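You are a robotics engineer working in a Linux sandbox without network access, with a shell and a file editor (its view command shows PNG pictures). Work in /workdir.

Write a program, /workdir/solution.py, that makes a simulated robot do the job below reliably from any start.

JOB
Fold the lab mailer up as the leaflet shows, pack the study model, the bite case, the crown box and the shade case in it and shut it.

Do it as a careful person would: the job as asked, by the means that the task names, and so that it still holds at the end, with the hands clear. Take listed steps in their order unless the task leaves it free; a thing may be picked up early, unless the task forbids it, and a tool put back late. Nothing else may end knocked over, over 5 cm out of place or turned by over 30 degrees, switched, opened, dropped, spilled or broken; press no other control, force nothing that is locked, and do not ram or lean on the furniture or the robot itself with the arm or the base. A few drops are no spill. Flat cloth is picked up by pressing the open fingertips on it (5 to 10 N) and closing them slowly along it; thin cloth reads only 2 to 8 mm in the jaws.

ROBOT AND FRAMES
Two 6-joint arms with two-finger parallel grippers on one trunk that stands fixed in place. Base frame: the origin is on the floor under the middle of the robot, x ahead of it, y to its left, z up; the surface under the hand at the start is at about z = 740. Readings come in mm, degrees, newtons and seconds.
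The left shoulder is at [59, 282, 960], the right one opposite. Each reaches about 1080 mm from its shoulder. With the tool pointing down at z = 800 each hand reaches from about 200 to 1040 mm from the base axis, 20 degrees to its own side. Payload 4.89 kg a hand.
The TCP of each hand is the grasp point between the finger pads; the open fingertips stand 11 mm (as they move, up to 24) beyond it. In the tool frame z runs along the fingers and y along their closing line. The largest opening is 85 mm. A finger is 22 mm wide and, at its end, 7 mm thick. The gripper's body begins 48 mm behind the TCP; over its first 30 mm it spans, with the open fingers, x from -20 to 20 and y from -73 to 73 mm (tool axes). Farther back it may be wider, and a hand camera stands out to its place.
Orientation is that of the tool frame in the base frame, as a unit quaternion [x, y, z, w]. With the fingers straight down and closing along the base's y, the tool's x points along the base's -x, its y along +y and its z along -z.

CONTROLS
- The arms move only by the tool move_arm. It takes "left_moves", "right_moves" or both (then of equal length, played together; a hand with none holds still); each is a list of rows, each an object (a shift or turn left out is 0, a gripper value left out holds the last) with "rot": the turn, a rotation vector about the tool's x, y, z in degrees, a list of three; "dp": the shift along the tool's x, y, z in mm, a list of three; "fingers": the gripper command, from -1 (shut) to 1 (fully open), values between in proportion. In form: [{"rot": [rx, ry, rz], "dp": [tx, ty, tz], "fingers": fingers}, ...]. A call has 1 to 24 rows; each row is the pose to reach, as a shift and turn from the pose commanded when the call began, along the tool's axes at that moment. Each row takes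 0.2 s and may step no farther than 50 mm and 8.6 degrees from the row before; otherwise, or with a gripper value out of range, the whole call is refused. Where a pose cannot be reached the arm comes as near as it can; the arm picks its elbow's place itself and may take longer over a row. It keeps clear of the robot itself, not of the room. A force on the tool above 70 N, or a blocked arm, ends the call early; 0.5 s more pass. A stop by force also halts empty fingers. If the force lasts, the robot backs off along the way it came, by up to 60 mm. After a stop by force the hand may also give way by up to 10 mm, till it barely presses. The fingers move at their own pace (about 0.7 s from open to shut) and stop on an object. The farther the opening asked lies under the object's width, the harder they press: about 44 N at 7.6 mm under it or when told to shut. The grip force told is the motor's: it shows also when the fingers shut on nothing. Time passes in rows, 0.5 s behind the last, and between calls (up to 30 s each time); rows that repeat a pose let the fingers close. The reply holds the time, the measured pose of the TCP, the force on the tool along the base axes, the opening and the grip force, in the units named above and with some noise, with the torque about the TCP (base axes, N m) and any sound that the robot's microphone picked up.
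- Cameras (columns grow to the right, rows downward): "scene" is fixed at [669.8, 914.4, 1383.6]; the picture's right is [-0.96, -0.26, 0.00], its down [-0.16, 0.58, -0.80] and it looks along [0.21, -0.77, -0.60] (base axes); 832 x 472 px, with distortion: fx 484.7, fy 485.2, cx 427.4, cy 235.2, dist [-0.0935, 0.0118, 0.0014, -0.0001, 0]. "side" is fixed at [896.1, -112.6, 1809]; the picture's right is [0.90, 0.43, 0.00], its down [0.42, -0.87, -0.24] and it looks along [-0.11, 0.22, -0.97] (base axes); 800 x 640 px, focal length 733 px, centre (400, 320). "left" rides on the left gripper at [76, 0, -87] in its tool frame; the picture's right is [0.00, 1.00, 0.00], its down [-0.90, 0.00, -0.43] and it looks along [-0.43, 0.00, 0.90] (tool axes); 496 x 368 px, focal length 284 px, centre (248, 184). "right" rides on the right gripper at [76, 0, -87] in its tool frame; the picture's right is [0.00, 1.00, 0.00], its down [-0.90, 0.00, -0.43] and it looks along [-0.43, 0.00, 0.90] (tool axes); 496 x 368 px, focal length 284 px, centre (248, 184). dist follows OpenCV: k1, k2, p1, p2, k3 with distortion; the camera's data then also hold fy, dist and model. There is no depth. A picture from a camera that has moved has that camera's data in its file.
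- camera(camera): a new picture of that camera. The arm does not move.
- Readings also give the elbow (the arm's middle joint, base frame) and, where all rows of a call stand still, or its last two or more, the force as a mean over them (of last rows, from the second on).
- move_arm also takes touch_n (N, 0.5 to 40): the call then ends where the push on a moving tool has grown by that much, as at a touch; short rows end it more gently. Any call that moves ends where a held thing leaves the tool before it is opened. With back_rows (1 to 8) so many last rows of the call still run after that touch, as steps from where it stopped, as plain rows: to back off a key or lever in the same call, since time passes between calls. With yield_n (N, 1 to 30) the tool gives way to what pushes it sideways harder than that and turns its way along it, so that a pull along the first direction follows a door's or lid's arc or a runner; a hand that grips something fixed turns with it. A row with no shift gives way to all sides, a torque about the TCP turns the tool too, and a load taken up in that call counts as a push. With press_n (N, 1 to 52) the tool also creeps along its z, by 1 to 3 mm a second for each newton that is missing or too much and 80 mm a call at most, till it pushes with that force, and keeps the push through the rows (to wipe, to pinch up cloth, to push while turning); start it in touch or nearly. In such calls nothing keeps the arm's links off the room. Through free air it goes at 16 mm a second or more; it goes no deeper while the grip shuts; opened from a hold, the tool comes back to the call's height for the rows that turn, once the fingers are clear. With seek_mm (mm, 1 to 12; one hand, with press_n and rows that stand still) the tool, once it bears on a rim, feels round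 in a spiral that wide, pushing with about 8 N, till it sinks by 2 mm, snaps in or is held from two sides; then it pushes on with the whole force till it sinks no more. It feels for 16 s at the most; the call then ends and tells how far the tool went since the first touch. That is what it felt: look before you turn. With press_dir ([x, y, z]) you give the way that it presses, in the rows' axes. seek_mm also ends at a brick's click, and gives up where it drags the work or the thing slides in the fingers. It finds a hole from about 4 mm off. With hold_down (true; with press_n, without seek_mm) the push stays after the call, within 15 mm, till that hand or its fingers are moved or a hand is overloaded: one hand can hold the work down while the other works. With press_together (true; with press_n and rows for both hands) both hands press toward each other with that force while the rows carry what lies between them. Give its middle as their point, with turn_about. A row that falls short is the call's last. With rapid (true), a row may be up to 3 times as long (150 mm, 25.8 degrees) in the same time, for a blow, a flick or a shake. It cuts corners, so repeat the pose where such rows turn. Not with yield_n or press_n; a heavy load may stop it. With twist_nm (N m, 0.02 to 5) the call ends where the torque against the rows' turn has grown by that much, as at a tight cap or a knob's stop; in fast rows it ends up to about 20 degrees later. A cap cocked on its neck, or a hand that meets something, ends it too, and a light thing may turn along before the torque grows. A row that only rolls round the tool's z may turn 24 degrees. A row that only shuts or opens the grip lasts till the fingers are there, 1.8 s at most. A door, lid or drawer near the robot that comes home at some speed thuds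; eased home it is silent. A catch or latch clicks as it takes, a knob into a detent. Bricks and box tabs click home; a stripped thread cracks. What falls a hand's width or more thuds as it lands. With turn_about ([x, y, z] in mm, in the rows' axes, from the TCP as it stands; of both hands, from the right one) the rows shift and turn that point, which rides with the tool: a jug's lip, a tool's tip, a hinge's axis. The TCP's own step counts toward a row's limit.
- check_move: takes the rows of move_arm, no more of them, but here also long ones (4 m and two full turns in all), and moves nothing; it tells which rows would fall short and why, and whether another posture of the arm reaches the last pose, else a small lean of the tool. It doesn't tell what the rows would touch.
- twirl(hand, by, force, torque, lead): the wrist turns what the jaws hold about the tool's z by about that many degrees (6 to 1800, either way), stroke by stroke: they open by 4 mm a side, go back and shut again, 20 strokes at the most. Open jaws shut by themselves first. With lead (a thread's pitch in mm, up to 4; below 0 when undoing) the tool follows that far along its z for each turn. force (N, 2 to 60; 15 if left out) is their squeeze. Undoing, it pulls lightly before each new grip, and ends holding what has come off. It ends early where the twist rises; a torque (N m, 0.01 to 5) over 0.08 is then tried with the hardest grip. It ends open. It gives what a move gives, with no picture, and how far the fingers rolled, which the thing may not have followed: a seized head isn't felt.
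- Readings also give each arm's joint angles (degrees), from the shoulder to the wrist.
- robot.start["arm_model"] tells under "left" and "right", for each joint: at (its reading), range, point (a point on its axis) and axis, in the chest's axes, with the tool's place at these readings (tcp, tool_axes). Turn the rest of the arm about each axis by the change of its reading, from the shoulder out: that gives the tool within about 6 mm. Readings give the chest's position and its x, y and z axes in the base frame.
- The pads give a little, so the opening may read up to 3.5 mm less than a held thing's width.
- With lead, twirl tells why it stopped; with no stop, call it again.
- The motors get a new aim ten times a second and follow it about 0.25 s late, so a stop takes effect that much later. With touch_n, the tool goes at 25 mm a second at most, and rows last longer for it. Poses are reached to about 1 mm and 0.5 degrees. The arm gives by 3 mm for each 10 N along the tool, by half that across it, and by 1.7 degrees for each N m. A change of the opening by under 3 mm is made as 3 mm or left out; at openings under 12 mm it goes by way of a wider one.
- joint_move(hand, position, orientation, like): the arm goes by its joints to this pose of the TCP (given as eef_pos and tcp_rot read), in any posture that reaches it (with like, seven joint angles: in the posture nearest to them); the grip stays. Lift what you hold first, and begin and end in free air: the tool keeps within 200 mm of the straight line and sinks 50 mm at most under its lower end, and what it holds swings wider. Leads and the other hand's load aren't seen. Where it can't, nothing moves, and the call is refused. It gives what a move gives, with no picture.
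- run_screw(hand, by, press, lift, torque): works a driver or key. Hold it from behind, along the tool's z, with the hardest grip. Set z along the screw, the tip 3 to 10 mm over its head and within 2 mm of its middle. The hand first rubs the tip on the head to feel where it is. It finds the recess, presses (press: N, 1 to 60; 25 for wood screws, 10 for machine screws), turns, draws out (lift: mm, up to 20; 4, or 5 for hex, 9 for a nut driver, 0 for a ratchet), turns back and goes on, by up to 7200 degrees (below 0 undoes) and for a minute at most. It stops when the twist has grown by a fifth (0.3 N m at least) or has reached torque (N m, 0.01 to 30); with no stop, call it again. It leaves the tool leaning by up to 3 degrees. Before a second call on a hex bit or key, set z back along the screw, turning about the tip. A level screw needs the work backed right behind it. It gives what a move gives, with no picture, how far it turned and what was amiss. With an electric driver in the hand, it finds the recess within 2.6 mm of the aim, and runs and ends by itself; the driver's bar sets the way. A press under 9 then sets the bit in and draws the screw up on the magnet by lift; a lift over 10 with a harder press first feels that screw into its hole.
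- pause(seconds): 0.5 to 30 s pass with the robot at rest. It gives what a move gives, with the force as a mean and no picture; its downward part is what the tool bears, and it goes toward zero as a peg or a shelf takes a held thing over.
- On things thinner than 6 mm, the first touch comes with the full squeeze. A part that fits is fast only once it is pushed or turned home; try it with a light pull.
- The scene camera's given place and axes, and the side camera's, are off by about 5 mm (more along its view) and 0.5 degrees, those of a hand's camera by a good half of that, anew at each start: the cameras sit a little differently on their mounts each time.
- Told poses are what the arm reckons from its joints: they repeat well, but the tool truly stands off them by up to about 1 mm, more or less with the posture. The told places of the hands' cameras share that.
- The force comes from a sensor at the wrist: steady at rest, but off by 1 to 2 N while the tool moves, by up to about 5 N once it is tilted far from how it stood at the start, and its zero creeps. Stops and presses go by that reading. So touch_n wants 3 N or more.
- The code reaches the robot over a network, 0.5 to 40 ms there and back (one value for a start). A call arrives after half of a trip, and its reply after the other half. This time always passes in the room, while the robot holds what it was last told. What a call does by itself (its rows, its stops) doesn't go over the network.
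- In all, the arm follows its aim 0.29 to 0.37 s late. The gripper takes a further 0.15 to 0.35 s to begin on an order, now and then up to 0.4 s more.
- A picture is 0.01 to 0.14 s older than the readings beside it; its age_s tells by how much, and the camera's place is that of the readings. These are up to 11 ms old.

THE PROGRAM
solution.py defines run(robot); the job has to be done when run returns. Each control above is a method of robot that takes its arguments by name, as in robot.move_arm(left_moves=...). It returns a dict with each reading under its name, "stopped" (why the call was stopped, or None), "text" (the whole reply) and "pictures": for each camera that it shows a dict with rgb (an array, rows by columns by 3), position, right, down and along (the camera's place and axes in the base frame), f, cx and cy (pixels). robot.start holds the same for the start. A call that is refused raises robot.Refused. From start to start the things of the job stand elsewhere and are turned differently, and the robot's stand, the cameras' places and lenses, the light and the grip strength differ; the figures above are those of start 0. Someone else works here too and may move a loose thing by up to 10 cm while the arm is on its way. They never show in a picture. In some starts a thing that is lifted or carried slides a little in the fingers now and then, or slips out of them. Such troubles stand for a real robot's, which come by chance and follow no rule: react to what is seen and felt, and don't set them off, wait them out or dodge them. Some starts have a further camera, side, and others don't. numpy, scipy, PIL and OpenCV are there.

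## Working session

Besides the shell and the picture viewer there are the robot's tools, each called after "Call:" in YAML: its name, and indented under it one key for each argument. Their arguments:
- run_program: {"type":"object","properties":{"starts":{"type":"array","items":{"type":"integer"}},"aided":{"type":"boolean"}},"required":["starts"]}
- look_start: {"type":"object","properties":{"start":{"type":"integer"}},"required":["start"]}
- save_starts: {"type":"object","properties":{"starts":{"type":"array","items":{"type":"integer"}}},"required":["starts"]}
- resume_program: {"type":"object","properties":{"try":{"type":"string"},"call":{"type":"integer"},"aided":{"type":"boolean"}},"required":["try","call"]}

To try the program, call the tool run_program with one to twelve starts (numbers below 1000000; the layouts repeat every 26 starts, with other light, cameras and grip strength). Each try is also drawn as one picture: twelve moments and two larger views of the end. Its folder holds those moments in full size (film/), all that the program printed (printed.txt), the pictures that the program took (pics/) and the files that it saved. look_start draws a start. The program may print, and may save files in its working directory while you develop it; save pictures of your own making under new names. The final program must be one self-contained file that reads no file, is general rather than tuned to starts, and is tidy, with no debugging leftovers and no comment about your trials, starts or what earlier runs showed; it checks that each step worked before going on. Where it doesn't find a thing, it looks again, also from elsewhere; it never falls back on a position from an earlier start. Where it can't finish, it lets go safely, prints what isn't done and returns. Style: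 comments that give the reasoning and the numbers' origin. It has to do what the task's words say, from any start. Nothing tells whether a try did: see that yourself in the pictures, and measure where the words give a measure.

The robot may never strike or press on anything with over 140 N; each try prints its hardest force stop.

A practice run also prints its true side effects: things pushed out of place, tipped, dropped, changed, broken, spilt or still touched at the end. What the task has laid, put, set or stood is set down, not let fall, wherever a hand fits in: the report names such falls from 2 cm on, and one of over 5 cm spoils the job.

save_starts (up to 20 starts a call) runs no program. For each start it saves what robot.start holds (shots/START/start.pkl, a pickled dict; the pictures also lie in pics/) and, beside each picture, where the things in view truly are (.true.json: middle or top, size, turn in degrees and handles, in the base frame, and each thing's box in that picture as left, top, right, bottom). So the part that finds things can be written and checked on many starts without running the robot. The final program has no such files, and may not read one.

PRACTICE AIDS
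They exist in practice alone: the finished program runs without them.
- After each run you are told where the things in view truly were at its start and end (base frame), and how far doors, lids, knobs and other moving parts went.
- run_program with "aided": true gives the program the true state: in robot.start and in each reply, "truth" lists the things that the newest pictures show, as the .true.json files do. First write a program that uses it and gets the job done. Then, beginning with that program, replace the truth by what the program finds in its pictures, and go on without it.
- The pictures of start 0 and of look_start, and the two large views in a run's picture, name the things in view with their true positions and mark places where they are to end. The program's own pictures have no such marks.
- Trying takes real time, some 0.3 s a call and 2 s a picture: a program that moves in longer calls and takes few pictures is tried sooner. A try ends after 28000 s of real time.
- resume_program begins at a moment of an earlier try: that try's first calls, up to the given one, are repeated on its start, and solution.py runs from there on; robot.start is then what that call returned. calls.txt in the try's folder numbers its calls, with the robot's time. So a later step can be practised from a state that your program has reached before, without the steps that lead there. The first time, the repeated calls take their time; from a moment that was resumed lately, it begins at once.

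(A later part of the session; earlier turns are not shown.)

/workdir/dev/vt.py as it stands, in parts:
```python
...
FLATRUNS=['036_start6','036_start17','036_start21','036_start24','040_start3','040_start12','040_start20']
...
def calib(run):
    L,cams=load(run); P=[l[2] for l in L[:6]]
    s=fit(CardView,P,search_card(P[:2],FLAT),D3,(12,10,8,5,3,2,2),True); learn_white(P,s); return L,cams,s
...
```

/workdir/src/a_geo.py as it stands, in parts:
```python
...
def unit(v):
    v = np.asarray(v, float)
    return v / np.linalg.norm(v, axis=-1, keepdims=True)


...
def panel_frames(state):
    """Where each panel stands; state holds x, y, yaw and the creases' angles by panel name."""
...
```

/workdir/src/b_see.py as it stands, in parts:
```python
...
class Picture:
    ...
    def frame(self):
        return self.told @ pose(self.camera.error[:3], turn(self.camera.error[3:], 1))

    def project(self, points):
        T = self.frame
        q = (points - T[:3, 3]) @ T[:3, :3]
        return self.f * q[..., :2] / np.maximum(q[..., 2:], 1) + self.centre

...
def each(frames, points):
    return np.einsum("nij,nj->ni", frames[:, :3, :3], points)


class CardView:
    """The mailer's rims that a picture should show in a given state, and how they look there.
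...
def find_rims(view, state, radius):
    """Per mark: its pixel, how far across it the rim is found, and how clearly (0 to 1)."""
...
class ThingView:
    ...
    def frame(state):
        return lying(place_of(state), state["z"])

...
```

```bash
cd /workdir && cat dev/f1.py dev/f2.py dev/f3.py
```

```text
X,Y,UP=np.eye(3)
EDGE=-17; ROLL=30; BMAX=146; FMAX=149; DWELL=15
def side_hand(s): return HANDS[::-s]
def sideR(s,p,lean=0): return rv(X,lean)@axes([-s*cos(p),0,-sin(p)],x=-Y)
def frontR(p,yaw=25): return rz(yaw)@axes([0,cos(p),-sin(p)],y=-X)
FINGER=np.array([(i*x,j*y,-b) for b in np.arange(0,46.) for i in(1,-1) for j in(1,-1)
    for x,y in((11,4.4),(7.5,np.interp(b,[0,6.5,8.5],[4.4,10,12])),(17,13)) if x<17 or b>=38])
def ride(point,normal,to_edge,depth,R):
    Q=FINGER@R.T; Q=Q[Q@to_edge<=depth]
    return tip(point+normal*(1.4-(Q@normal).min()),R)
def above(T,z):
    return shift(T,UP*max(0,z-((FINGER+[0,0,24])@T[2,:3]).min()-T[2,3]))
def hold(g,h,x,y,R,n=35):
    T=tip([x,y,5.5-(FINGER@R.T)[:,2].min()],R)
    g.go({h:[(shift(T,(90-T[2,3]+24)*UP),0),shift(T,15*UP),T]}); g.press(h,n)
def back_wall(g):
    R=sideR(-1,37); RH=frontR(29,22)
    def on(a):
        u=np.array([0,cos(a),sin(a)]); n=np.array([0,sin(a),-cos(a)])
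        Ra=sideR(-1,np.interp(a,[30,80],[37,55]),np.interp(a,[40,80,115,135],[0,-22,-10,0]))
        return ride([np.interp(a,[85,115],[-66,-48]),56.5,1.4]+u*np.interp(a,[20,85,115,132],[188,182,80,56]),n,-X,16.5,Ra)
    def seesaw(a): return tip([25,EDGE-85*cos(a),3-85*sin(a)],RH,(11,0,24))
    low=tip([-66,244,7],R)
    g.go({'left':(shift(low,[-45,0,70]),0),'right':(shift(seesaw(0),60*UP),0)})
    g.go({'left':shift(low,-45*X),'right':shift(seesaw(0),4*UP)})
    g.go({'right':[seesaw(a) for a in span(0,12,2)]},hold=2); g.rep('seesaw',-160,15,600,(0,60,40))
    g.go({'left':low},mm=15)
    g.go({'right':[seesaw(a) for a in span(12,-6,3)]}); g.rep('rests',-160,15,600,(0,60,40))
    RH=RH@rz(ROLL); T=tip([-40,-1,5.5-(FINGER@RH.T)[:,2].min()],RH)
    g.go({'right':[shift(T,[0,-30,30]),shift(T,12*UP),T]},mm=20); g.press('right'); g.rep('held',-160,15,600,(0,60,40))
    g.go({'left':[on(a) for a in span(14,70,6)]}); g.rep('70',-160,15,600,(0,60,80))
    g.go({'left':[on(a) for a in span(70,BMAX,5)]},hold=2); g.rep('135',-170,10,600,(0,0,80))
    g.wait(DWELL)
    g.go({'left':[on(a) for a in span(BMAX,70,10)]+[shift(on(70),-60*X)]}); g.rep('back')
def front_wall(g):
    def on(a):
        u=np.array([0,-cos(a),sin(a)]); n=np.array([0,-sin(a),-cos(a)])
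        return ride([-24,-56.5,1.4]+u*48,n,u,13,frontR(np.interp(a,[70,135],[28,45]),np.interp(a,[0,40],[28,25])))
    g.go({'right':[shift(g.at('right'),[0,-20,30]),shift(on(-5),[18,-26,70]),shift(on(-5),[18,-26,0])],'left':[shift(g.at('left'),[0,-200,20])]})
    hold(g,'left',14,12,sideR(-1,44,0))
    g.go({'right':on(-5)}); g.rep('under',-20,20)
    g.go({'right':[on(a) for a in span(-5,FMAX,7)]},hold=2); g.rep('135',-20,20)
    g.wait(DWELL)
    g.go({'right':[on(a) for a in span(FMAX,70,12)]+[shift(on(70),[0,-30,40])]}); g.rep('front')
def ear(g,s,t):
    wall=85
    f,h=side_hand(s)
    up=np.array([0,t*cos(wall),sin(wall)]); out=np.array([0,t*sin(wall),-cos(wall)])
    def on(a):
        u=s*X*cos(a)-out*sin(a); n=s*X*sin(a)+out*cos(a)
        p=np.interp(a,[40,100,170],[47,56,72]); lean=np.interp(a,[0,90,170],[15,-12 if t>0 else 0,-26 if t>0 else -24])
        r=np.interp(a,[60,90,130],[42,38,42])
        return above(ride([s*95,t*56.5,1.4]+u*r+up*13,n,u,53.5-r,sideR(s,p,-t*lean)),7)
    A=shift(on(0),t*26*Y)
    g.go({f:[shift(A,[s*45,0,45]),shift(A,[s*28,0,8]),A]})
    g.go({f:[on(a) for a in span(0,90,9)]}); g.rep('90')
    g.go({f:[on(a) for a in span(90,(168 if t>0 else 163),8)]},hold=3); g.wait(2); g.rep('165')
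    g.go({f:[on(a) for a in span(160,70,14)]+[shift(on(70),[s*40,0,50])]}); g.rep('ear')
def ears(g,s):
    f,h=side_hand(s)
    g.go({f:(tip([s*190,-60,130],sideR(s,55)),0),h:(tip([-s*60,-20,110],sideR(-s,88,10)),0)})
    hold(g,h,-s*35,5,sideR(-s,82,10))
    ear(g,s,1); ear(g,s,-1)
def jaw(s,p,u,z,w,y=0,lean=9,inner=False):
    return tip([s*u,y,z],sideR(s,p,lean),(0,(s if inner else -s)*w/2,reach(w))),w
def notch(g,s):
    f,h=side_hand(s)
    def at(a,dz=0,extra=0):
        r=44; y=56.5+48.3*cos(a)-r*sin(a); z=1.4+48.3*sin(a)+r*cos(a); w=2*y-3+extra
        return tip([s*99,0,z+dz],rv(X,5)@axes([-s*sin(12),0,-cos(12)],x=s*X),(0,0,reach(w))),w
    g.go({f:[shift(g.at(f),UP*40),at(70,40,4),at(70,6,4)]})
    g.go({f:at(70,-2,4)},mm=4,hold=1); g.rep('on ears',0,15)
    g.go({f:[at(a,-np.interp(a,[70,90],[2,3]),np.interp(a,[70,90],[4,-2])) for a in span(70,90,2)]},hold=3); g.rep('raised',0,15)
    g.go({f:at(90,50)}); g.rep('left')
def roll(g,s,last=False):
    f,h=side_hand(s)
    def lift(a):
        u=np.array([s*cos(a),0,sin(a)]); n=np.array([s*sin(a),0,-cos(a)]); r=np.interp(a,[25,90],[114,106])
        R=rz(-s*np.interp(a,[5,40],[12,0]))@sideR(s,np.interp(a,[20,90],[35,25]),np.interp(a,[30,90],[0,9]))
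        return ride([s*98.3,np.interp(a,[15,70],[-44,0]),1.4]+u*r,n,u,127-r,R)
    g.go({f:[(shift(lift(-4),[s*35,0,90]),0),shift(lift(-4),s*35*X),lift(-4)]}); g.rep('under',-70,20)
    g.go({f:[lift(a) for a in span(-4,94,6)]}); g.rep('up',-90,25)
    z0=1.4+106; u0=100
    g.go({f:[jaw(s,25,u0,z0,w,inner=True) for w in span(4,52,8)]},hold=2); g.rep('opened',-90,25)
    def over(b):
        p=np.interp(b,[0,60,115],[25,48,90]); r=45
        return jaw(s,p,98.3-r*sin(b)+3*cos(b),62.4+r*cos(b)+3*sin(b),52,inner=True)
    g.go({f:[over(b) for b in span(0,60,7)]}); g.rep('60',-90,25)
    g.go({f:[jaw(s,p,100.5,48,52) for p in span(50,90,6)]}); g.rep('vertical',-90,35)
    g.go({f:[jaw(s,90,100.5,z,w) for z,w in zip(np.linspace(48,30,5),np.linspace(52,36,5))]},mm=6); g.rep('down',-90,35)
    J=lambda z,w,t=1:(tip([s*(100.5-max(w,11)/2),42*t,z],sideR(s,90,9+30*t),(0,0,reach(w))),w)
    g.go({f:[J(30-11*t,36-8*t,t) for t in span(0,1,.2)]}); g.rep('leaned',-90,35)
    g.go({f:[J(z,w) for z,w in zip(np.linspace(19,31,7),np.linspace(28,2,7))]},hold=3); g.rep('pinch',-90,35)
    g.go({f:J(17,6)},mm=6); g.rep('pinch2',-90,35)
    g.press(f,42,False); g.rep('pressed'); g.say('',f)
    g.go({f:J(25,6)},mm=6)
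    if last: return
    g.go({f:(J(25,6)[0],60)},hold=1); g.go({f:(J(95,6)[0],60)}); g.rep('off',-90,35)
def rolls(g):
    for s in(-1,1):
        f,h=side_hand(s)
        if s>0: g.go({f:shift(g.at(f),UP*80)})
        g.go({f:(tip([s*190,-60,130],sideR(s,55)),0),h:(tip([-s*60,0,110],sideR(-s,88,14)),0)})
        hold(g,h,-s*(37 if s<0 else 33),20,sideR(-s,83,14))
        if s<0: notch(g,s)
        roll(g,s,s>0)
HINGE=np.array([0,56.5,62.3]); LID=109.6
def overR(s,tilt=0,lean=0):
    """fingers down, closing along y, camera on side s; tilt>0: wrist toward the front, lean>0: wrist outward"""
    return rv(X,tilt)@axes([-s*sin(lean),0,-cos(lean)],x=s*X)
def spread(p,R,w): return tip(p,R,(0,0,reach(w))),w
def slide(g,s,d):
    f,h=side_hand(s)
    g.go({f:0},hold=2)
    g.go({h:shift(g.at(h),UP*90)})
    g.go({h:tip([-s*130,-40,190],sideR(-s,70,14))})
    T=g.at(f)
    g.go({f:[shift(T,[0,d[1],0]),shift(T,d)]},mm=15,hold=1)
    g.B=g.B@pose(d,np.eye(3)); T=g.at(f)
    g.go({f:(T,50)},hold=1); g.go({f:shift(T,[0,-30,90])}); g.rep('slid',-60,25)
def wing(g,s):
    f,h=side_hand(s)
    R=overR(s,0,76)
    def at(x,y,w): return spread([s*x,y+w/2,128],R,w)
    def on(a):
        r=np.interp(a,[60,120],[38,42])
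        return at(87+r*cos(a)+1.4*sin(a),56.5-r*sin(a)+np.interp(a,[0,50,90,120],[13.4,6,2,-1]),54)
    g.go({f:[at(200,-30,54),at(200,85,54),at(125,85,54)]}); g.rep('behind',-90+s*50,30,600,(0,30,110))
    g.go({f:[on(a) for a in span(-5,60,8)]}); g.rep('60',-90+s*50,30,600,(0,30,110))
    g.go({f:[on(a) for a in span(60,124,8)]}); g.rep('124',-90+s*50,30,600,(0,30,110))
    g.go({f:[at(62,y,w) for y,w in zip(np.linspace(22,53,6),np.linspace(54,6,6))]+[(at(62,53,6)[0],0)]},hold=3); g.rep('pinched',-90+s*50,30,600,(0,30,110))
    return [at(62,22,62),at(120,22,62),at(180,22,62)]
def lid_flaps(g):
    R=overR(-1,0,0)
    g.go({'left':[spread([-130,0,270],R,70),spread([20,56.5,270],R,70)],'right':spread([200,-40,170],overR(1,0,50),54)})
    g.go({'left':(spread([20,56.5,160],R,0)[0],70)}); g.go({'left':0},hold=2); g.rep('top held',-60,25,600,(0,30,110))
    out_r=wing(g,1)
    def on(t):
        p=HINGE+LID*UP+40*np.array([0,-sin(t),cos(t)])+1.4*np.array([0,cos(t),sin(t)])
        return spread(p+[20,-25,0],R,50)
    g.go({'left':50},hold=1); g.go({'left':spread([20,56.5,212],R,50)})
    g.go({'left':[on(t) for t in span(0,108,9)]},hold=2); g.rep('tuck',-20,15,600,(0,30,110))
    g.go({'left':[on(t) for t in span(108,48,20)]+[spread([20,-10,260],R,50),spread([-200,-30,240],overR(-1,0,40),54)]}); g.rep('tuck free')
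    out_l=wing(g,-1)
    g.wait(2)
    g.go({'left':62,'right':62},hold=2); g.go({'left':out_l,'right':out_r}); g.rep('wings',-60,25,600,(0,30,110))
TK=123
def shut(g,s=-1,skip=False):
    f,h=side_hand(s); V=(-150,15,500,(0,0,90))
    RH=axes([s*cos(19),0,-sin(19)],x=UP)
    def rest(x,z): return tip([-s*x,-14,z],RH,(-11,0,reach(48))),48
    if not skip: g.go({h:[spread([-s*175,10,150],sideR(-s,25),48),rest(150,110),rest(95.5,85),rest(95.5,67)],f:[spread([s*180,20,260],overR(s,0,30),0),spread([0,90,240],overR(s),0)]})
    if not skip: g.press(h,25); g.rep('held',*V)
    def lid(a,v): return HINGE+v*np.array([0,-sin(a),cos(a)])+1.4*np.array([0,cos(a),sin(a)])
    def tuck(a,t,d): return HINGE+LID*np.array([0,-sin(a),cos(a)])+d*np.array([0,-sin(a+t),cos(a+t)])+1.4*np.array([0,cos(a+t),sin(a+t)])
    def push(a): return ride(lid(a,92)-1.4*np.array([0,cos(a),sin(a)]),np.array([0,cos(a),sin(a)]),np.array([0,-sin(a),cos(a)]),19,overR(s))
    if not skip: g.go({f:[push(-10)]+[push(a) for a in span(-10,62,6)]},hold=2); g.rep('62',*V)
    if not skip: g.go({f:[push(a) for a in span(62,26,12)]+[spread([0,0,190],overR(s),64)]}); g.rep('free',*V)
    def both(a,t,d,b,extra=0):
        P1,P2=tuck(a,t,d),lid(a,LID-b); u=unit(P2-P1); w=np.linalg.norm(P2-P1)+extra
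        return spread(P2-u*w/2,overR(s,np.degrees(np.arctan2(u[2],u[1]))),w)
    way=[both(np.interp(k,[0,1],[38,53]),np.interp(k,[0,1],[60,TK]),40,np.interp(k,[0,1],[16,36])) for k in span(0,1,.1)]
    g.go({f:[(shift(way[0][0],25*UP),way[0][1]),way[0]]},mm=12); g.rep('both',*V)
    g.go({f:way},hold=2); g.rep('folded',*V)
    g.go({f:[both(a,TK,np.interp(a,[55,68],[40,28]),np.interp(a,[55,65],[36,40])) for a in span(53,68,2)]},hold=1); g.rep('entered',*V)
    def rear(a):
        R=overR(s,np.interp(a,[68,86],[18,6])); return spread(lid(a,np.interp(a,[68,86],[70,80]))-R[:,1]*R[1,1]/abs(R[1,1])*31,R,62)
    g.go({f:[both(68,TK,28,40,22)]},hold=1); g.rep('let go',*V)
    g.go({f:[rear(a) for a in span(70,87,3)]},hold=1); g.rep('86',*V)
    g.press(f,12,False); g.rep('pressed',*V); g.wait(10); g.rep('dwelt')
    g.go({f:shift(g.at(f),UP*40)},mm=6); g.rep('released',*V)
    g.go({h:shift(g.at(h),[-s*60,0,60]),f:shift(g.at(f),[s*100,0,100])}); g.wait(5); g.rep('end',*V)
# name: size, grip y, top of gripped faces, lowest tip, place x, y, lean, tilt
ITEMS={'study model':((58,52,26),11,13,3.5,-37,21,18,11),'bite case':((56,44,24),0,24,8,39,25,20,8),
       'shade case':((56,26,18),0,18,5,-32,-26,6,6),'crown box':((36,36,20),0,20,6,39,-21,6,5)}
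def item_truth(g,n):
    m=g.truth[n]; return pose([*m['centre'][:2],m['foot_top_z'][0]],rz(m['yaw']))
def pack(g,B,n):
    size,gy,top,low,px,py,lean,tilt=ITEMS[n]; w=size[0]; h='right'; g.B=np.eye(4)
    I=item_truth(g,n)
    home=unit(np.array([60,-420,I[2,3]])-I[:3,3])
    turn=max(range(0,360,90 if size[0]==size[1] else 180),key=lambda a:-(I[:3,:3]@rz(a)@Y)@home)
    gy*=cos(turn); I=I@pose([0,0,0],rz(turn))
    R=rv(X,lean)@axes(-UP,x=-Y); zt=low+11*sin(lean)
    G=tip([0,gy+(top-zt)/2*np.tan(np.radians(lean)),zt],R,(0,0,reach(w)))
    snap(g,'above '+n,h,shift(I@G,110*UP))
    g.go({h:[(shift(I@G,45*UP),w+12),shift(I@G,30*UP)]}); g.go({h:I@G},mm=10,hold=1); g.say('at '+n,h)
    g.go({h:w-5},hold=2); g.say('gripped',h)
    g.go({h:shift(I@G,40*UP)},mm=15); g.log.append(('lifted '+n,h,g.cam(h),dict(g.truth))); g.say('lifted',h)
    s=np.sign(px); pivot=np.array([-s*w/2,0,0]); Rt=rv(Y,-s*tilt)
    P=pose([px,py,2.8]+pivot-Rt@pivot,Rt)@G; level=pose([px,py,2.8],np.eye(3))@G
    g.B=B
    g.go({h:[shift(level,[190-px,-30-py,45]),shift(level,[175-px,-30-py,78]),shift(P,[0,-10-py,78]),shift(P,[0,0,60]),shift(P,32*UP)]},mm=30)
    g.log.append(('over '+n,h,g.cam(h),dict(g.truth)))
    g.go({h:shift(P,12*UP)},mm=5,touch_n=4); g.say('near',h)
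    r=g.go({h:shift(P,-3*UP)},mm=2,touch_n=3); g.say('down '+str(r['stopped']),h); print('   short of the floor by',(g.at(h)[2,3]-P[2,3]).round(1))
    g.go({h:(shift(g.at(h),UP),w+5)},hold=2); g.say('open',h)
    T=g.at(h); g.go({h:shift(T,-T[:3,2]*35)},mm=10); g.go({h:shift(T,-T[:3,2]*35+[0,-10,60])})
    snap(g,'packed '+n,h,B@shift(level,[60-px,-50-py,150])); g.cam('side')
    J=np.linalg.inv(B)@item_truth(g,n); print('  ',n,'is at',J[:3,3],'yaw %.0f'%np.degrees(np.arctan2(J[1,0],J[0,0])),'tilt',g.truth[n]['tilt'],'aim',px,py,'box',truth_pose(g))
```

```bash
cd /workdir && cat dev/vt.py dev/v4.py dev/v3.py dev/v1.py; cat mk.sh
```

```text
import sys,pickle,time,glob; import numpy as np
np.set_printoptions(precision=2,suppress=True,linewidth=200)
for f in sorted(glob.glob('/workdir/src/[a-c]_*.py')): exec(compile(open(f).read(),f,'exec'))
MOUNT={'left':[76.75,.5,-87.0],'right':[76.75,-.6,-86.0]}
def mkpic(shot,h,cams,w=85):
    C=np.stack([shot['right'],shot['down'],shot['along']],1); M=axes([-0.43,0,0.90],Y)
    R=C@M.T; return Picture(shot,cams[h],pose(shot['position']-R@MOUNT[h],R),w)
def load(run):
    cams={h:Camera() for h in HANDS}
    return [(t,h,mkpic(p,h,cams),tr) for t,h,p,tr in pickle.load(open(f'/workdir/runs/{run}/log.pkl','rb'))],cams
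def tstate(tr):
    m=tr['lab mailer']; s=dict(FLAT,x=m['centre'][0],y=m['centre'][1],yaw=m['yaw'])
    for n in PANELS:
        if 'lab mailer '+n in tr: s[n]=tr['lab mailer '+n].get('now',0)
    return s
def draw(View,p,state,k=2,tag=''):
    im=cv2.resize(np.clip(p.raw,0,255).astype('u1')[...,::-1],None,fx=k,fy=k,interpolation=cv2.INTER_CUBIC)
    v=View(p,state); px,off,cl=find_rims(v,state,1.5)
    for q,c,l in zip(px,cl,getattr(v,'lit',cl*0+1)): cv2.circle(im,tuple(np.round((q+.5)*k-.5).astype(int)),1,((0,255,0) if l else (255,255,0)) if c>.5 else (0,0,255),-1)
    cs,_=cv2.findContours(cv2.resize(p.free,None,fx=k,fy=k,interpolation=0),cv2.RETR_LIST,1); cv2.drawContours(im,cs,-1,(255,0,255),1)
    cv2.putText(im,tag,(8,20),0,.6,(0,0,255),2); return im
def save(ims,cols=2,out='a'):
    ims=list(ims)
    while len(ims)%cols: ims.append(ims[0]*0)
    cv2.imwrite(f'/workdir/v/{out}.png',np.vstack([np.hstack(ims[i:i+cols]) for i in range(0,len(ims),cols)]))
FLATRUNS=['036_start6','036_start17','036_start21','036_start24','040_start3','040_start12','040_start20']
D3=dict(x=30,y=30,yaw=10)
def calib(run):
    L,cams=load(run); P=[l[2] for l in L[:6]]
    s=fit(CardView,P,search_card(P[:2],FLAT),D3,(12,10,8,5,3,2,2),True); learn_white(P,s); return L,cams,s
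def zoom(im,p,c,k,r=45):
    q=(p.project(np.array(c,float))*k).astype(int); im=cv2.copyMakeBorder(im,*[900]*4,0); return im[q[1]+900-r*k:q[1]+900+r*k,q[0]+900-r*k:q[0]+900+r*k]
exec(open('/workdir/dev/vt.py').read())
ims=[]; ab=lambda n:''.join(w[0] for w in n.split()).upper() if ' ' in n else n
EARS=[f'{s} {w} ear' for s in('left','right') for w in('front','back')]
for run in FLATRUNS[4:]:
    L,cams,s=calib(run)
    s=fit(CardView,[L[7][2]] if L[7][0]=='placed' else [L[8][2]],tstate(L[8][3])|FLAT,D3)
    for i in range(len(L)):
        t,h,p,tr=L[i]
        if t not in('back','walls','ears') or L[i-1][0]==t: continue
        for P in([p],[p,L[i+1][2]]):
            t0=time.time(); new={'back':['back wall'],'walls':['back wall','front wall'],'ears':['back wall','front wall']+EARS}[t]
            e=dict(s,**{n:85 for n in new}); e=fit(CardView,P,e,dict(x=10,y=10,yaw=4),(8,5,3,2),parts=family('left outer wall')+family('right outer wall'))
            for n in new: e=sweep(P,e,n,range(50,110,1) if n=='back wall' else range(0,125,3))
            free=[n for n in PANELS if e[n]>20]
            e=fit(CardView,P,e,dict(x=1,y=1,yaw=.5,lid=1,**{n:4 for n in free}),(3,2,2)); T=tstate(tr)
            pn,cl=agreement(CardView,P,e)
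            print(run,t,place_of(e)-place_of(T),' '.join(f'{ab(n)}={e[n]:.0f}/{T[n]:.0f}({cl[pn==list(PANELS).index(n)].sum():.0f}/{(pn==list(PANELS).index(n)).sum()})' for n in free+['lid']),'%.2f %.1fs'%(cl.mean(),time.time()-t0))
        s=e
        if run==sys.argv[1]: ims+=[draw(CardView,q,e,2,t) for q in P]
save(ims[2:],2)
exec(open('/workdir/dev/vt.py').read())
ims=[]
for run in FLATRUNS:
    L,cams,s=calib(run); P=[l[2] for l in L[:6]]; tr=L[5][3]; t=time.time()
    print(run,'edge',find_edge(P),[find_edge([p]) for p in P],'tray',find_tray(P),find_tray(P[1:2]),tr.get('yellow job tray',{}).get('centre'),tr['bite case']['yaw']%90,'%.1f'%(time.time()-t))
    for n,th in THINGS.items():
        t=time.time(); q,st=search_thing([P[1]],n,746.); m=tr[n]
        if st is None: print('   ',n,'none'); continue
        d=place_of(st)-[*m['centre'][:2],m['yaw']]; d[2]=wrap(d[2],th.period); print('   ',n,'%.2f'%q,d,'%.1f'%(time.time()-t),end='')
        ims.append(zoom(draw(ThingView,P[1],st,3),P[1],m['centre'],3,38))
    print()
save(ims,8)
exec(open('/workdir/dev/vt.py').read())
ims=[]
for run in FLATRUNS:
    L,cams=load(run); t=time.time()
    s=search_card([l[2] for l in L[:2]],FLAT); t1=time.time()
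    print(run,place_of(s),place_of(tstate(L[1][3])),'%.1f'%(t1-t))
    P=[l[2] for l in L[:6]]
    s=fit(CardView,P,s,D3,(12,10,8,5,3,2,2),True)
    print('   ',place_of(s),cams['left'].error,cams['right'].error,[agreement(CardView,[p],s)[1].mean().round(2) for p in P],'%.1f'%(time.time()-t1))
    if run==sys.argv[1]: ims+=[draw(CardView,p,s) for p in P[:4]]
    for t,h,p,tr in L[6:]:
        if t in('moved','placed'):
            s=fit(CardView,[p],search_card([p],FLAT),D3); print('   ',t,place_of(s),place_of(s)-place_of(tstate(tr)),agreement(CardView,[p],s)[1].mean().round(2))
save(ims)
#!/bin/bash
cd /workdir; (cat dev/mv.py; for f in "$@"; do cat dev/$f.py; done) > solution.py
```

```bash
cd /workdir && python dev/v4.py 040_start3
```

```text
040_start3 back [-0.17 -0.02 -0.44] BW=83/83(0/0) lid=1/0(0/0) 0.93 0.3s
040_start3 back [-0.14  0.16 -0.7 ] BW=83/83(0/0) lid=1/0(0/0) 0.79 0.7s
040_start3 walls [-2.11  0.15 -0.62] FW=85/84(26/34) BW=80/81(0/0) lid=2/0(0/0) 0.83 0.6s
040_start3 walls [-1.91  0.36 -0.62] FW=85/84(56/68) BW=80/81(0/0) lid=3/0(0/0) 0.80 1.2s
040_start3 ears [-2.8  -0.36  0.31] FW=78/77(27/34) BW=74/75(0/0) LFE=92/92(11/12) LBE=94/92(18/19) RFE=90/90(12/12) RBE=94/93(18/19) lid=3/0(0/0) 0.77 1.5s
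040_start3 ears [-2.63 -0.27  0.32] FW=79/77(58/68) BW=74/75(0/0) LFE=92/92(22/24) LBE=91/92(32/38) RFE=90/90(17/18) RBE=94/93(24/25) lid=3/0(0/0) 0.76 2.9s
040_start12 back [-0.47  0.59  0.62] BW=83/83(0/0) lid=1/0(0/0) 0.93 0.4s
040_start12 back [-0.72  0.03  0.33] BW=83/83(0/0) lid=1/0(0/0) 0.83 0.7s
040_start12 walls [-1.42  0.57  0.41] FW=85/84(26/34) BW=80/82(0/0) lid=2/0(0/0) 0.83 0.6s
040_start12 walls [-1.31  0.3   0.41] FW=85/84(56/68) BW=80/82(0/0) lid=3/0(0/0) 0.84 1.2s
040_start12 ears [-1.2  -0.11  0.37] FW=93/78(19/34) BW=71/73(0/0) LFE=91/92(9/12) LBE=94/92(18/19) RFE=89/90(10/12) RBE=93/92(18/19) lid=3/0(0/0) 0.74 1.6s
040_start12 ears [-1.28 -0.33  0.35] FW=79/78(55/68) BW=72/73(0/0) LFE=91/92(23/24) LBE=93/92(36/38) RFE=91/90(17/18) RBE=93/92(24/25) lid=2/0(0/0) 0.81 3.1s
040_start20 back [ 0.3  -0.01  0.66] BW=83/83(0/0) lid=1/0(0/0) 0.86 0.3s
040_start20 back [0.39 0.03 0.41] BW=83/83(0/0) lid=1/0(0/0) 0.84 0.7s
040_start20 walls [-1.41 -0.48  0.34] FW=85/84(22/34) BW=80/82(0/0) lid=2/0(0/0) 0.79 0.5s
040_start20 walls [-1.37 -0.63  0.37] FW=85/84(50/68) BW=80/82(0/0) lid=2/0(0/0) 0.82 1.1s
040_start20 ears [-1.87  0.13  0.29] FW=79/78(25/34) BW=74/76(0/0) LFE=92/91(11/12) LBE=95/93(17/19) RFE=91/91(12/12) RBE=93/92(18/19) lid=3/0(0/0) 0.77 1.6s
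040_start20 ears [-1.87  0.15  0.31] FW=79/78(53/68) BW=74/76(0/0) LFE=91/91(23/24) LBE=94/93(26/38) RFE=91/91(17/18) RBE=93/92(23/25) lid=2/0(0/0) 0.77 3.1s
```

View /workdir/v/a.png

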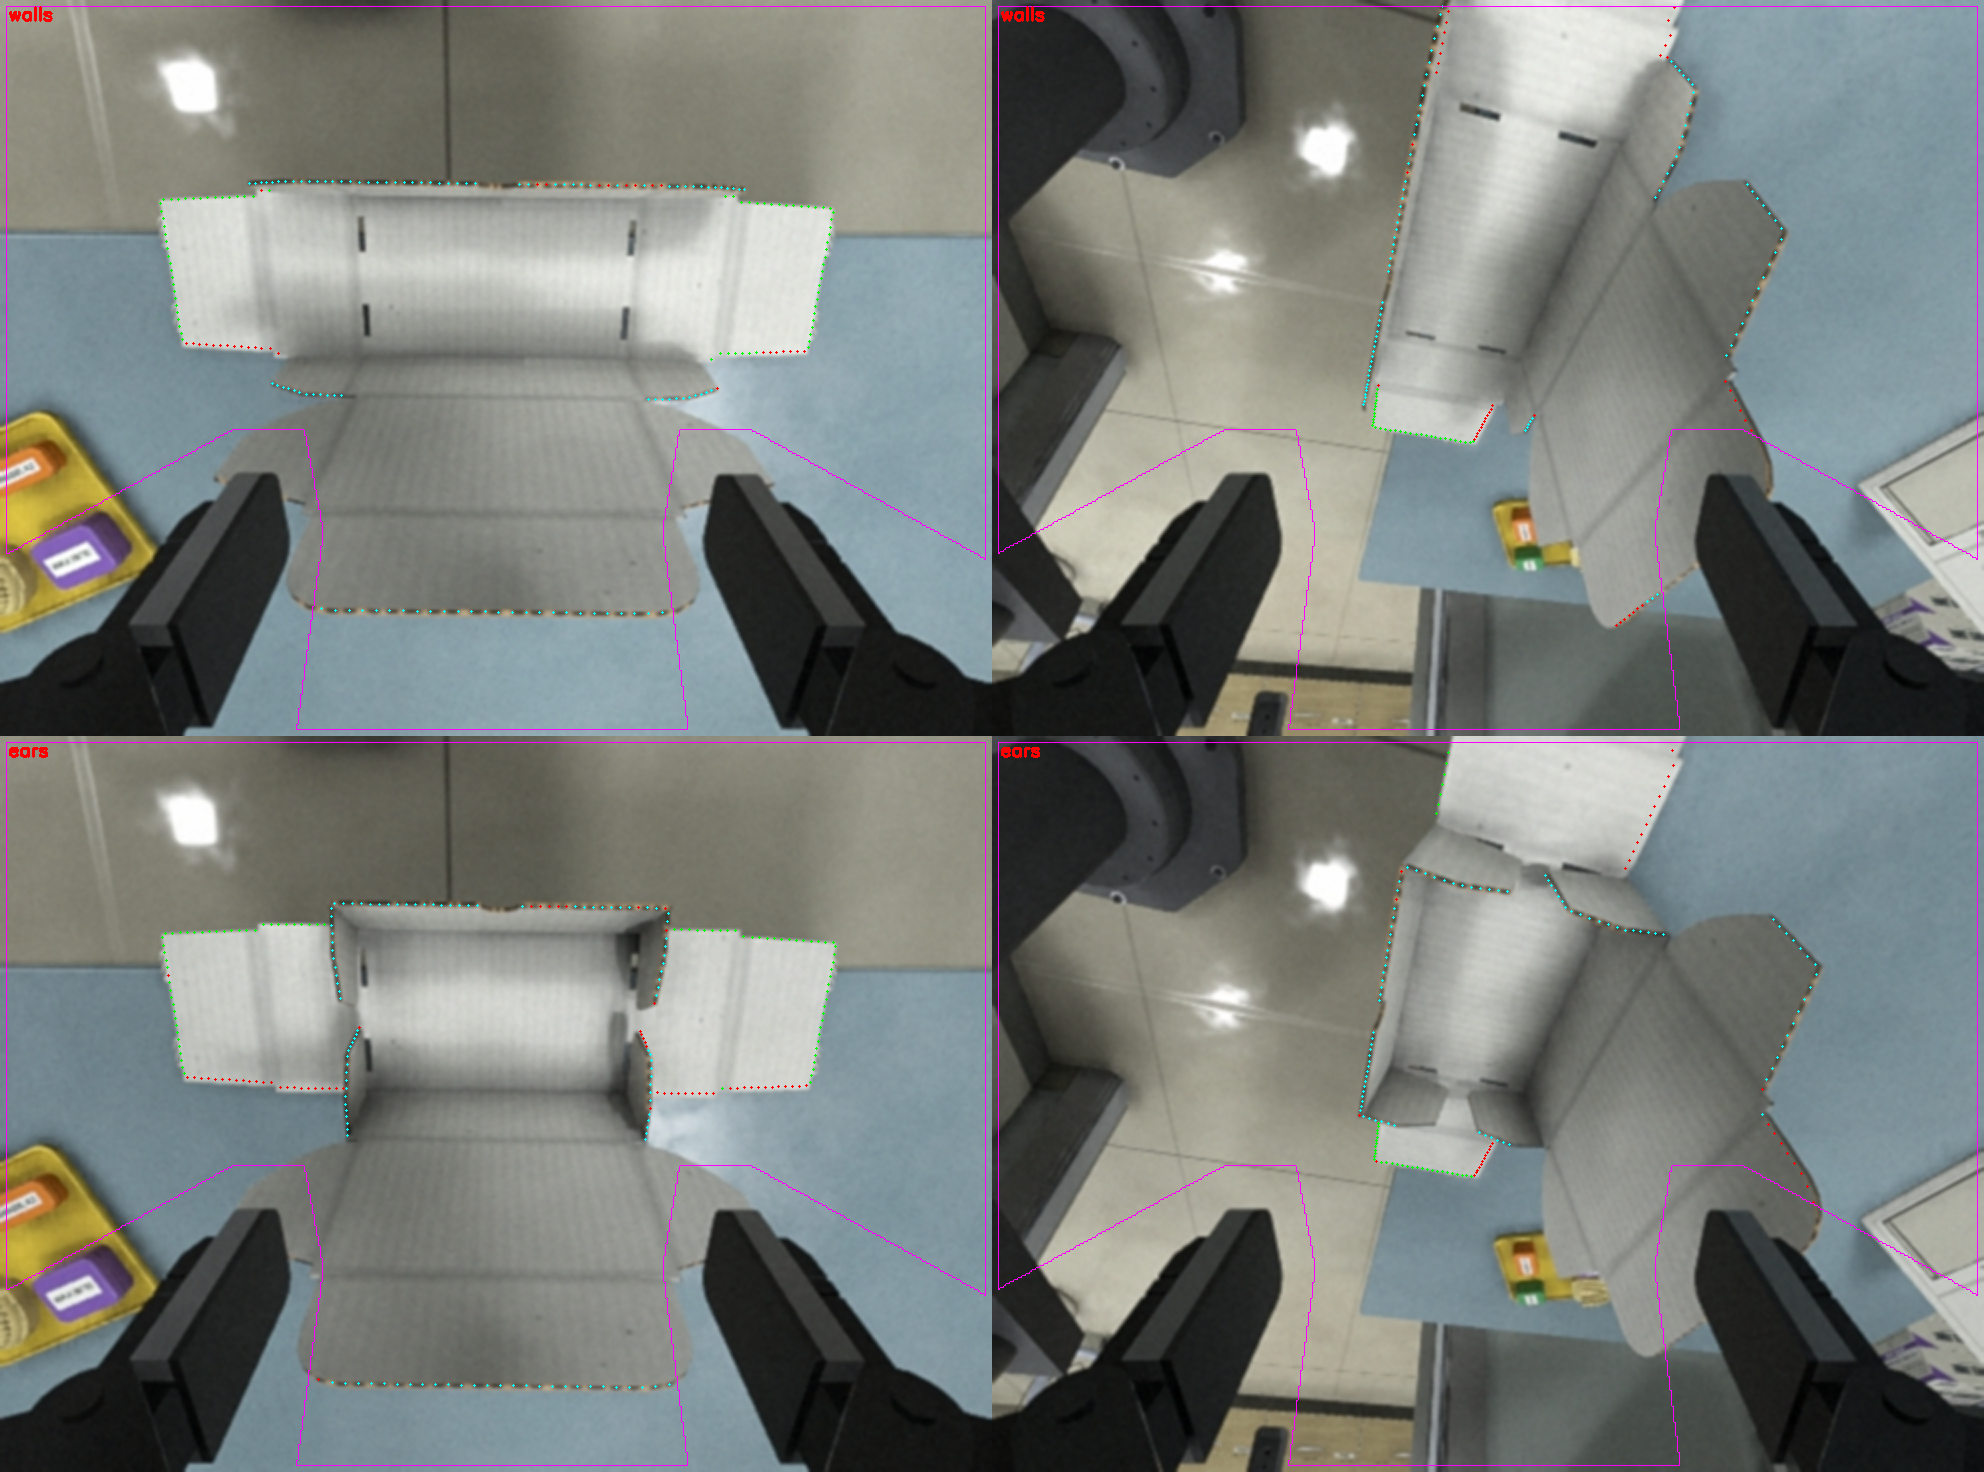

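```bash
cd /workdir && cat > dev/v5.py <<'E'
exec(open('/workdir/dev/vt.py').read())
from collections import defaultdict
R=defaultdict(list)
for run in FLATRUNS:
    L,cams,s=calib(run)
    for t,h,p,tr in L[:6]:
        v=CardView(p,s); px,off,cl=find_rims(v,s,3)
        T=panel_frames(s)[v.panel]; P=each(T,v.local)+T[:,:3,3]
        # find marks' normals
        idx=[np.argmin(np.linalg.norm(RIM_PLACE[:,:2]-l[:2],axis=1)+100*(RIM_PANEL!=k)) for l,k in zip(v.local,v.panel)]
        N=each(T,RIM_NORMAL[idx]); sc=((p.project(P+N)-px)*v.across).sum(1)
        see=(unit(p.frame[:3,3]-P)*N).sum(1)
        for k,i,o,c,q,e in zip(v.panel,idx,off,cl,sc,see):
            if c>.7: R[list(PANELS)[k],tuple(RIM_NORMAL[i][:2].round(1))].append((o/q,o,e,q))
for k,v in R.items():
    v=np.array(v); a=v[:,2]>0.1; b=v[:,2]<-0.1
    print(k[0],np.array(k[1]),len(v),'mm %.2f px %.2f'%(np.median(v[:,0]),np.median(v[:,1])),'toward %.2f (%d) away %.2f (%d)'%(np.median(v[a,0]) if a.any() else 0,a.sum(),np.median(v[b,0]) if b.any() else 0,b.sum()))
E
python dev/v5.py
```

```text
front wall [ 0. -1.] 1097 mm 0.09 px 0.07 toward -0.18 (57) away 0.10 (826)
tuck flap [1. 0.] 170 mm 0.34 px 0.22 toward 0.07 (30) away 0.44 (101)
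tuck flap [1.  0.3] 45 mm 0.31 px 0.18 toward 0.11 (6) away 0.39 (33)
tuck flap [0.7 0.8] 42 mm -0.45 px -0.24 toward -1.47 (2) away -0.44 (40)
tuck flap [0.2 1. ] 40 mm -0.15 px -0.09 toward 0.00 (0) away -0.15 (40)
tuck flap [0. 1.] 518 mm -0.03 px -0.02 toward 0.00 (0) away -0.03 (518)
tuck flap [-0.2  1. ] 37 mm -0.15 px -0.08 toward 0.00 (0) away -0.15 (37)
tuck flap [-0.7  0.8] 39 mm -0.49 px -0.35 toward 0.00 (0) away -0.49 (39)
tuck flap [-1.   0.3] 44 mm 0.27 px 0.17 toward 0.00 (0) away 0.24 (24)
tuck flap [-1.  0.] 155 mm 0.38 px 0.28 toward 0.44 (53) away 0.31 (71)
left front ear [-0.7  0.7] 28 mm -1.61 px -1.15 toward -1.40 (11) away -1.84 (13)
left front ear [-1.  0.] 191 mm -0.71 px -0.45 toward -1.02 (56) away -0.86 (87)
left front ear [-0.5 -0.9] 164 mm -0.30 px -0.23 toward -1.17 (24) away -0.29 (118)
left front ear [-0.1 -1. ] 179 mm -0.41 px -0.28 toward -0.82 (12) away -0.42 (135)
left back ear [-1. -0.] 219 mm -0.74 px -0.51 toward -0.36 (37) away -0.85 (132)
left back ear [-0.5  0.9] 187 mm 0.19 px 0.13 toward 0.42 (6) away 0.20 (142)
left back ear [-0.1  1. ] 199 mm 0.25 px 0.18 toward 0.44 (24) away 0.23 (146)
left lid wing [-0.2 -1. ] 46 mm -1.08 px -0.78 toward -1.04 (33) away -0.86 (7)
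left lid wing [-0.5 -0.9] 68 mm -1.31 px -0.88 toward -1.31 (42) away -1.38 (18)
left lid wing [-0.7 -0.7] 96 mm -0.53 px -0.40 toward -0.50 (54) away -0.60 (32)
left lid wing [-0.8 -0.6] 85 mm -0.01 px -0.01 toward 0.01 (45) away -0.04 (30)
left lid wing [-0.9 -0.5] 105 mm 0.14 px 0.10 toward 0.16 (40) away 0.09 (41)
left lid wing [-1. -0.] 172 mm -0.04 px -0.03 toward 0.01 (6) away -0.11 (105)
left lid wing [-0.3  0.9] 249 mm -0.48 px -0.32 toward 0.00 (0) away -0.48 (238)
left outer wall [-0. -1.] 62 mm 1.38 px 0.97 toward 0.85 (10) away 1.32 (32)
left outer wall [-0.  1.] 67 mm 2.03 px 1.34 toward 1.79 (14) away 1.82 (31)
left wall top [-0. -1.] 24 mm 1.01 px 0.71 toward 1.04 (3) away 0.99 (14)
left wall top [-0.  1.] 28 mm 1.70 px 1.25 toward 1.67 (5) away 1.55 (14)
left inner wall [-0.1 -1. ] 274 mm 1.13 px 0.78 toward 0.99 (67) away 1.11 (140)
left inner wall [-1. -0.] 443 mm 0.75 px 0.52 toward 0.45 (49) away 0.75 (324)
left inner wall [-0.1  1. ] 309 mm 1.74 px 1.19 toward 1.75 (60) away 1.52 (170)
right front ear [0.7 0.7] 28 mm -1.71 px -1.16 toward -1.11 (9) away -1.82 (15)
right front ear [ 1. -0.] 184 mm -0.67 px -0.47 toward -0.30 (40) away -0.99 (120)
right front ear [ 0.5 -0.9] 154 mm -0.23 px -0.18 toward -0.19 (18) away -0.27 (122)
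right front ear [ 0.1 -1. ] 181 mm -0.30 px -0.21 toward -0.21 (12) away -0.32 (123)
right back ear [1. 0.] 240 mm -0.85 px -0.56 toward -1.40 (42) away -0.80 (164)
right back ear [0.5 0.9] 207 mm 0.11 px 0.06 toward -0.46 (12) away 0.14 (162)
right back ear [0.1 1. ] 195 mm 0.26 px 0.18 toward 0.06 (18) away 0.30 (160)
right lid wing [ 0.5 -0.9] 67 mm -1.23 px -0.88 toward -1.21 (38) away -1.05 (13)
right lid wing [ 0.8 -0.6] 101 mm 0.07 px 0.05 toward 0.04 (44) away 0.09 (39)
right lid wing [ 0.9 -0.5] 123 mm 0.21 px 0.14 toward 0.06 (45) away 0.22 (58)
right lid wing [1. 0.] 186 mm -0.15 px -0.10 toward -0.49 (21) away -0.05 (129)
right lid wing [0.3 0.9] 278 mm -0.40 px -0.23 toward 0.00 (0) away -0.38 (260)
right outer wall [ 0. -1.] 61 mm 1.45 px 1.10 toward 1.46 (12) away 1.41 (29)
right outer wall [0. 1.] 80 mm 1.96 px 1.32 toward 1.66 (18) away 1.99 (37)
right wall top [ 0. -1.] 25 mm 1.10 px 0.76 toward 1.13 (6) away 0.93 (11)
right wall top [0. 1.] 31 mm 1.71 px 1.21 toward 1.22 (7) away 1.66 (16)
right inner wall [ 0.1 -1. ] 274 mm 1.29 px 0.85 toward 1.22 (65) away 1.26 (135)
right inner wall [1. 0.] 462 mm 0.76 px 0.50 toward 0.84 (52) away 0.71 (351)
right inner wall [0.1 1. ] 319 mm 1.81 px 1.19 toward 1.60 (81) away 1.79 (149)
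left back ear [-0.7 -0.7] 27 mm -2.12 px -1.55 toward -1.75 (9) away -2.38 (8)
right lid wing [ 0.2 -1. ] 44 mm -1.24 px -0.83 toward -1.24 (33) away -0.93 (3)
right lid wing [ 0.7 -0.7] 98 mm -0.48 px -0.31 toward -0.58 (47) away -0.45 (36)
right back ear [ 0.7 -0.7] 27 mm -2.12 px -1.52 toward -2.54 (11) away -2.35 (9)
```

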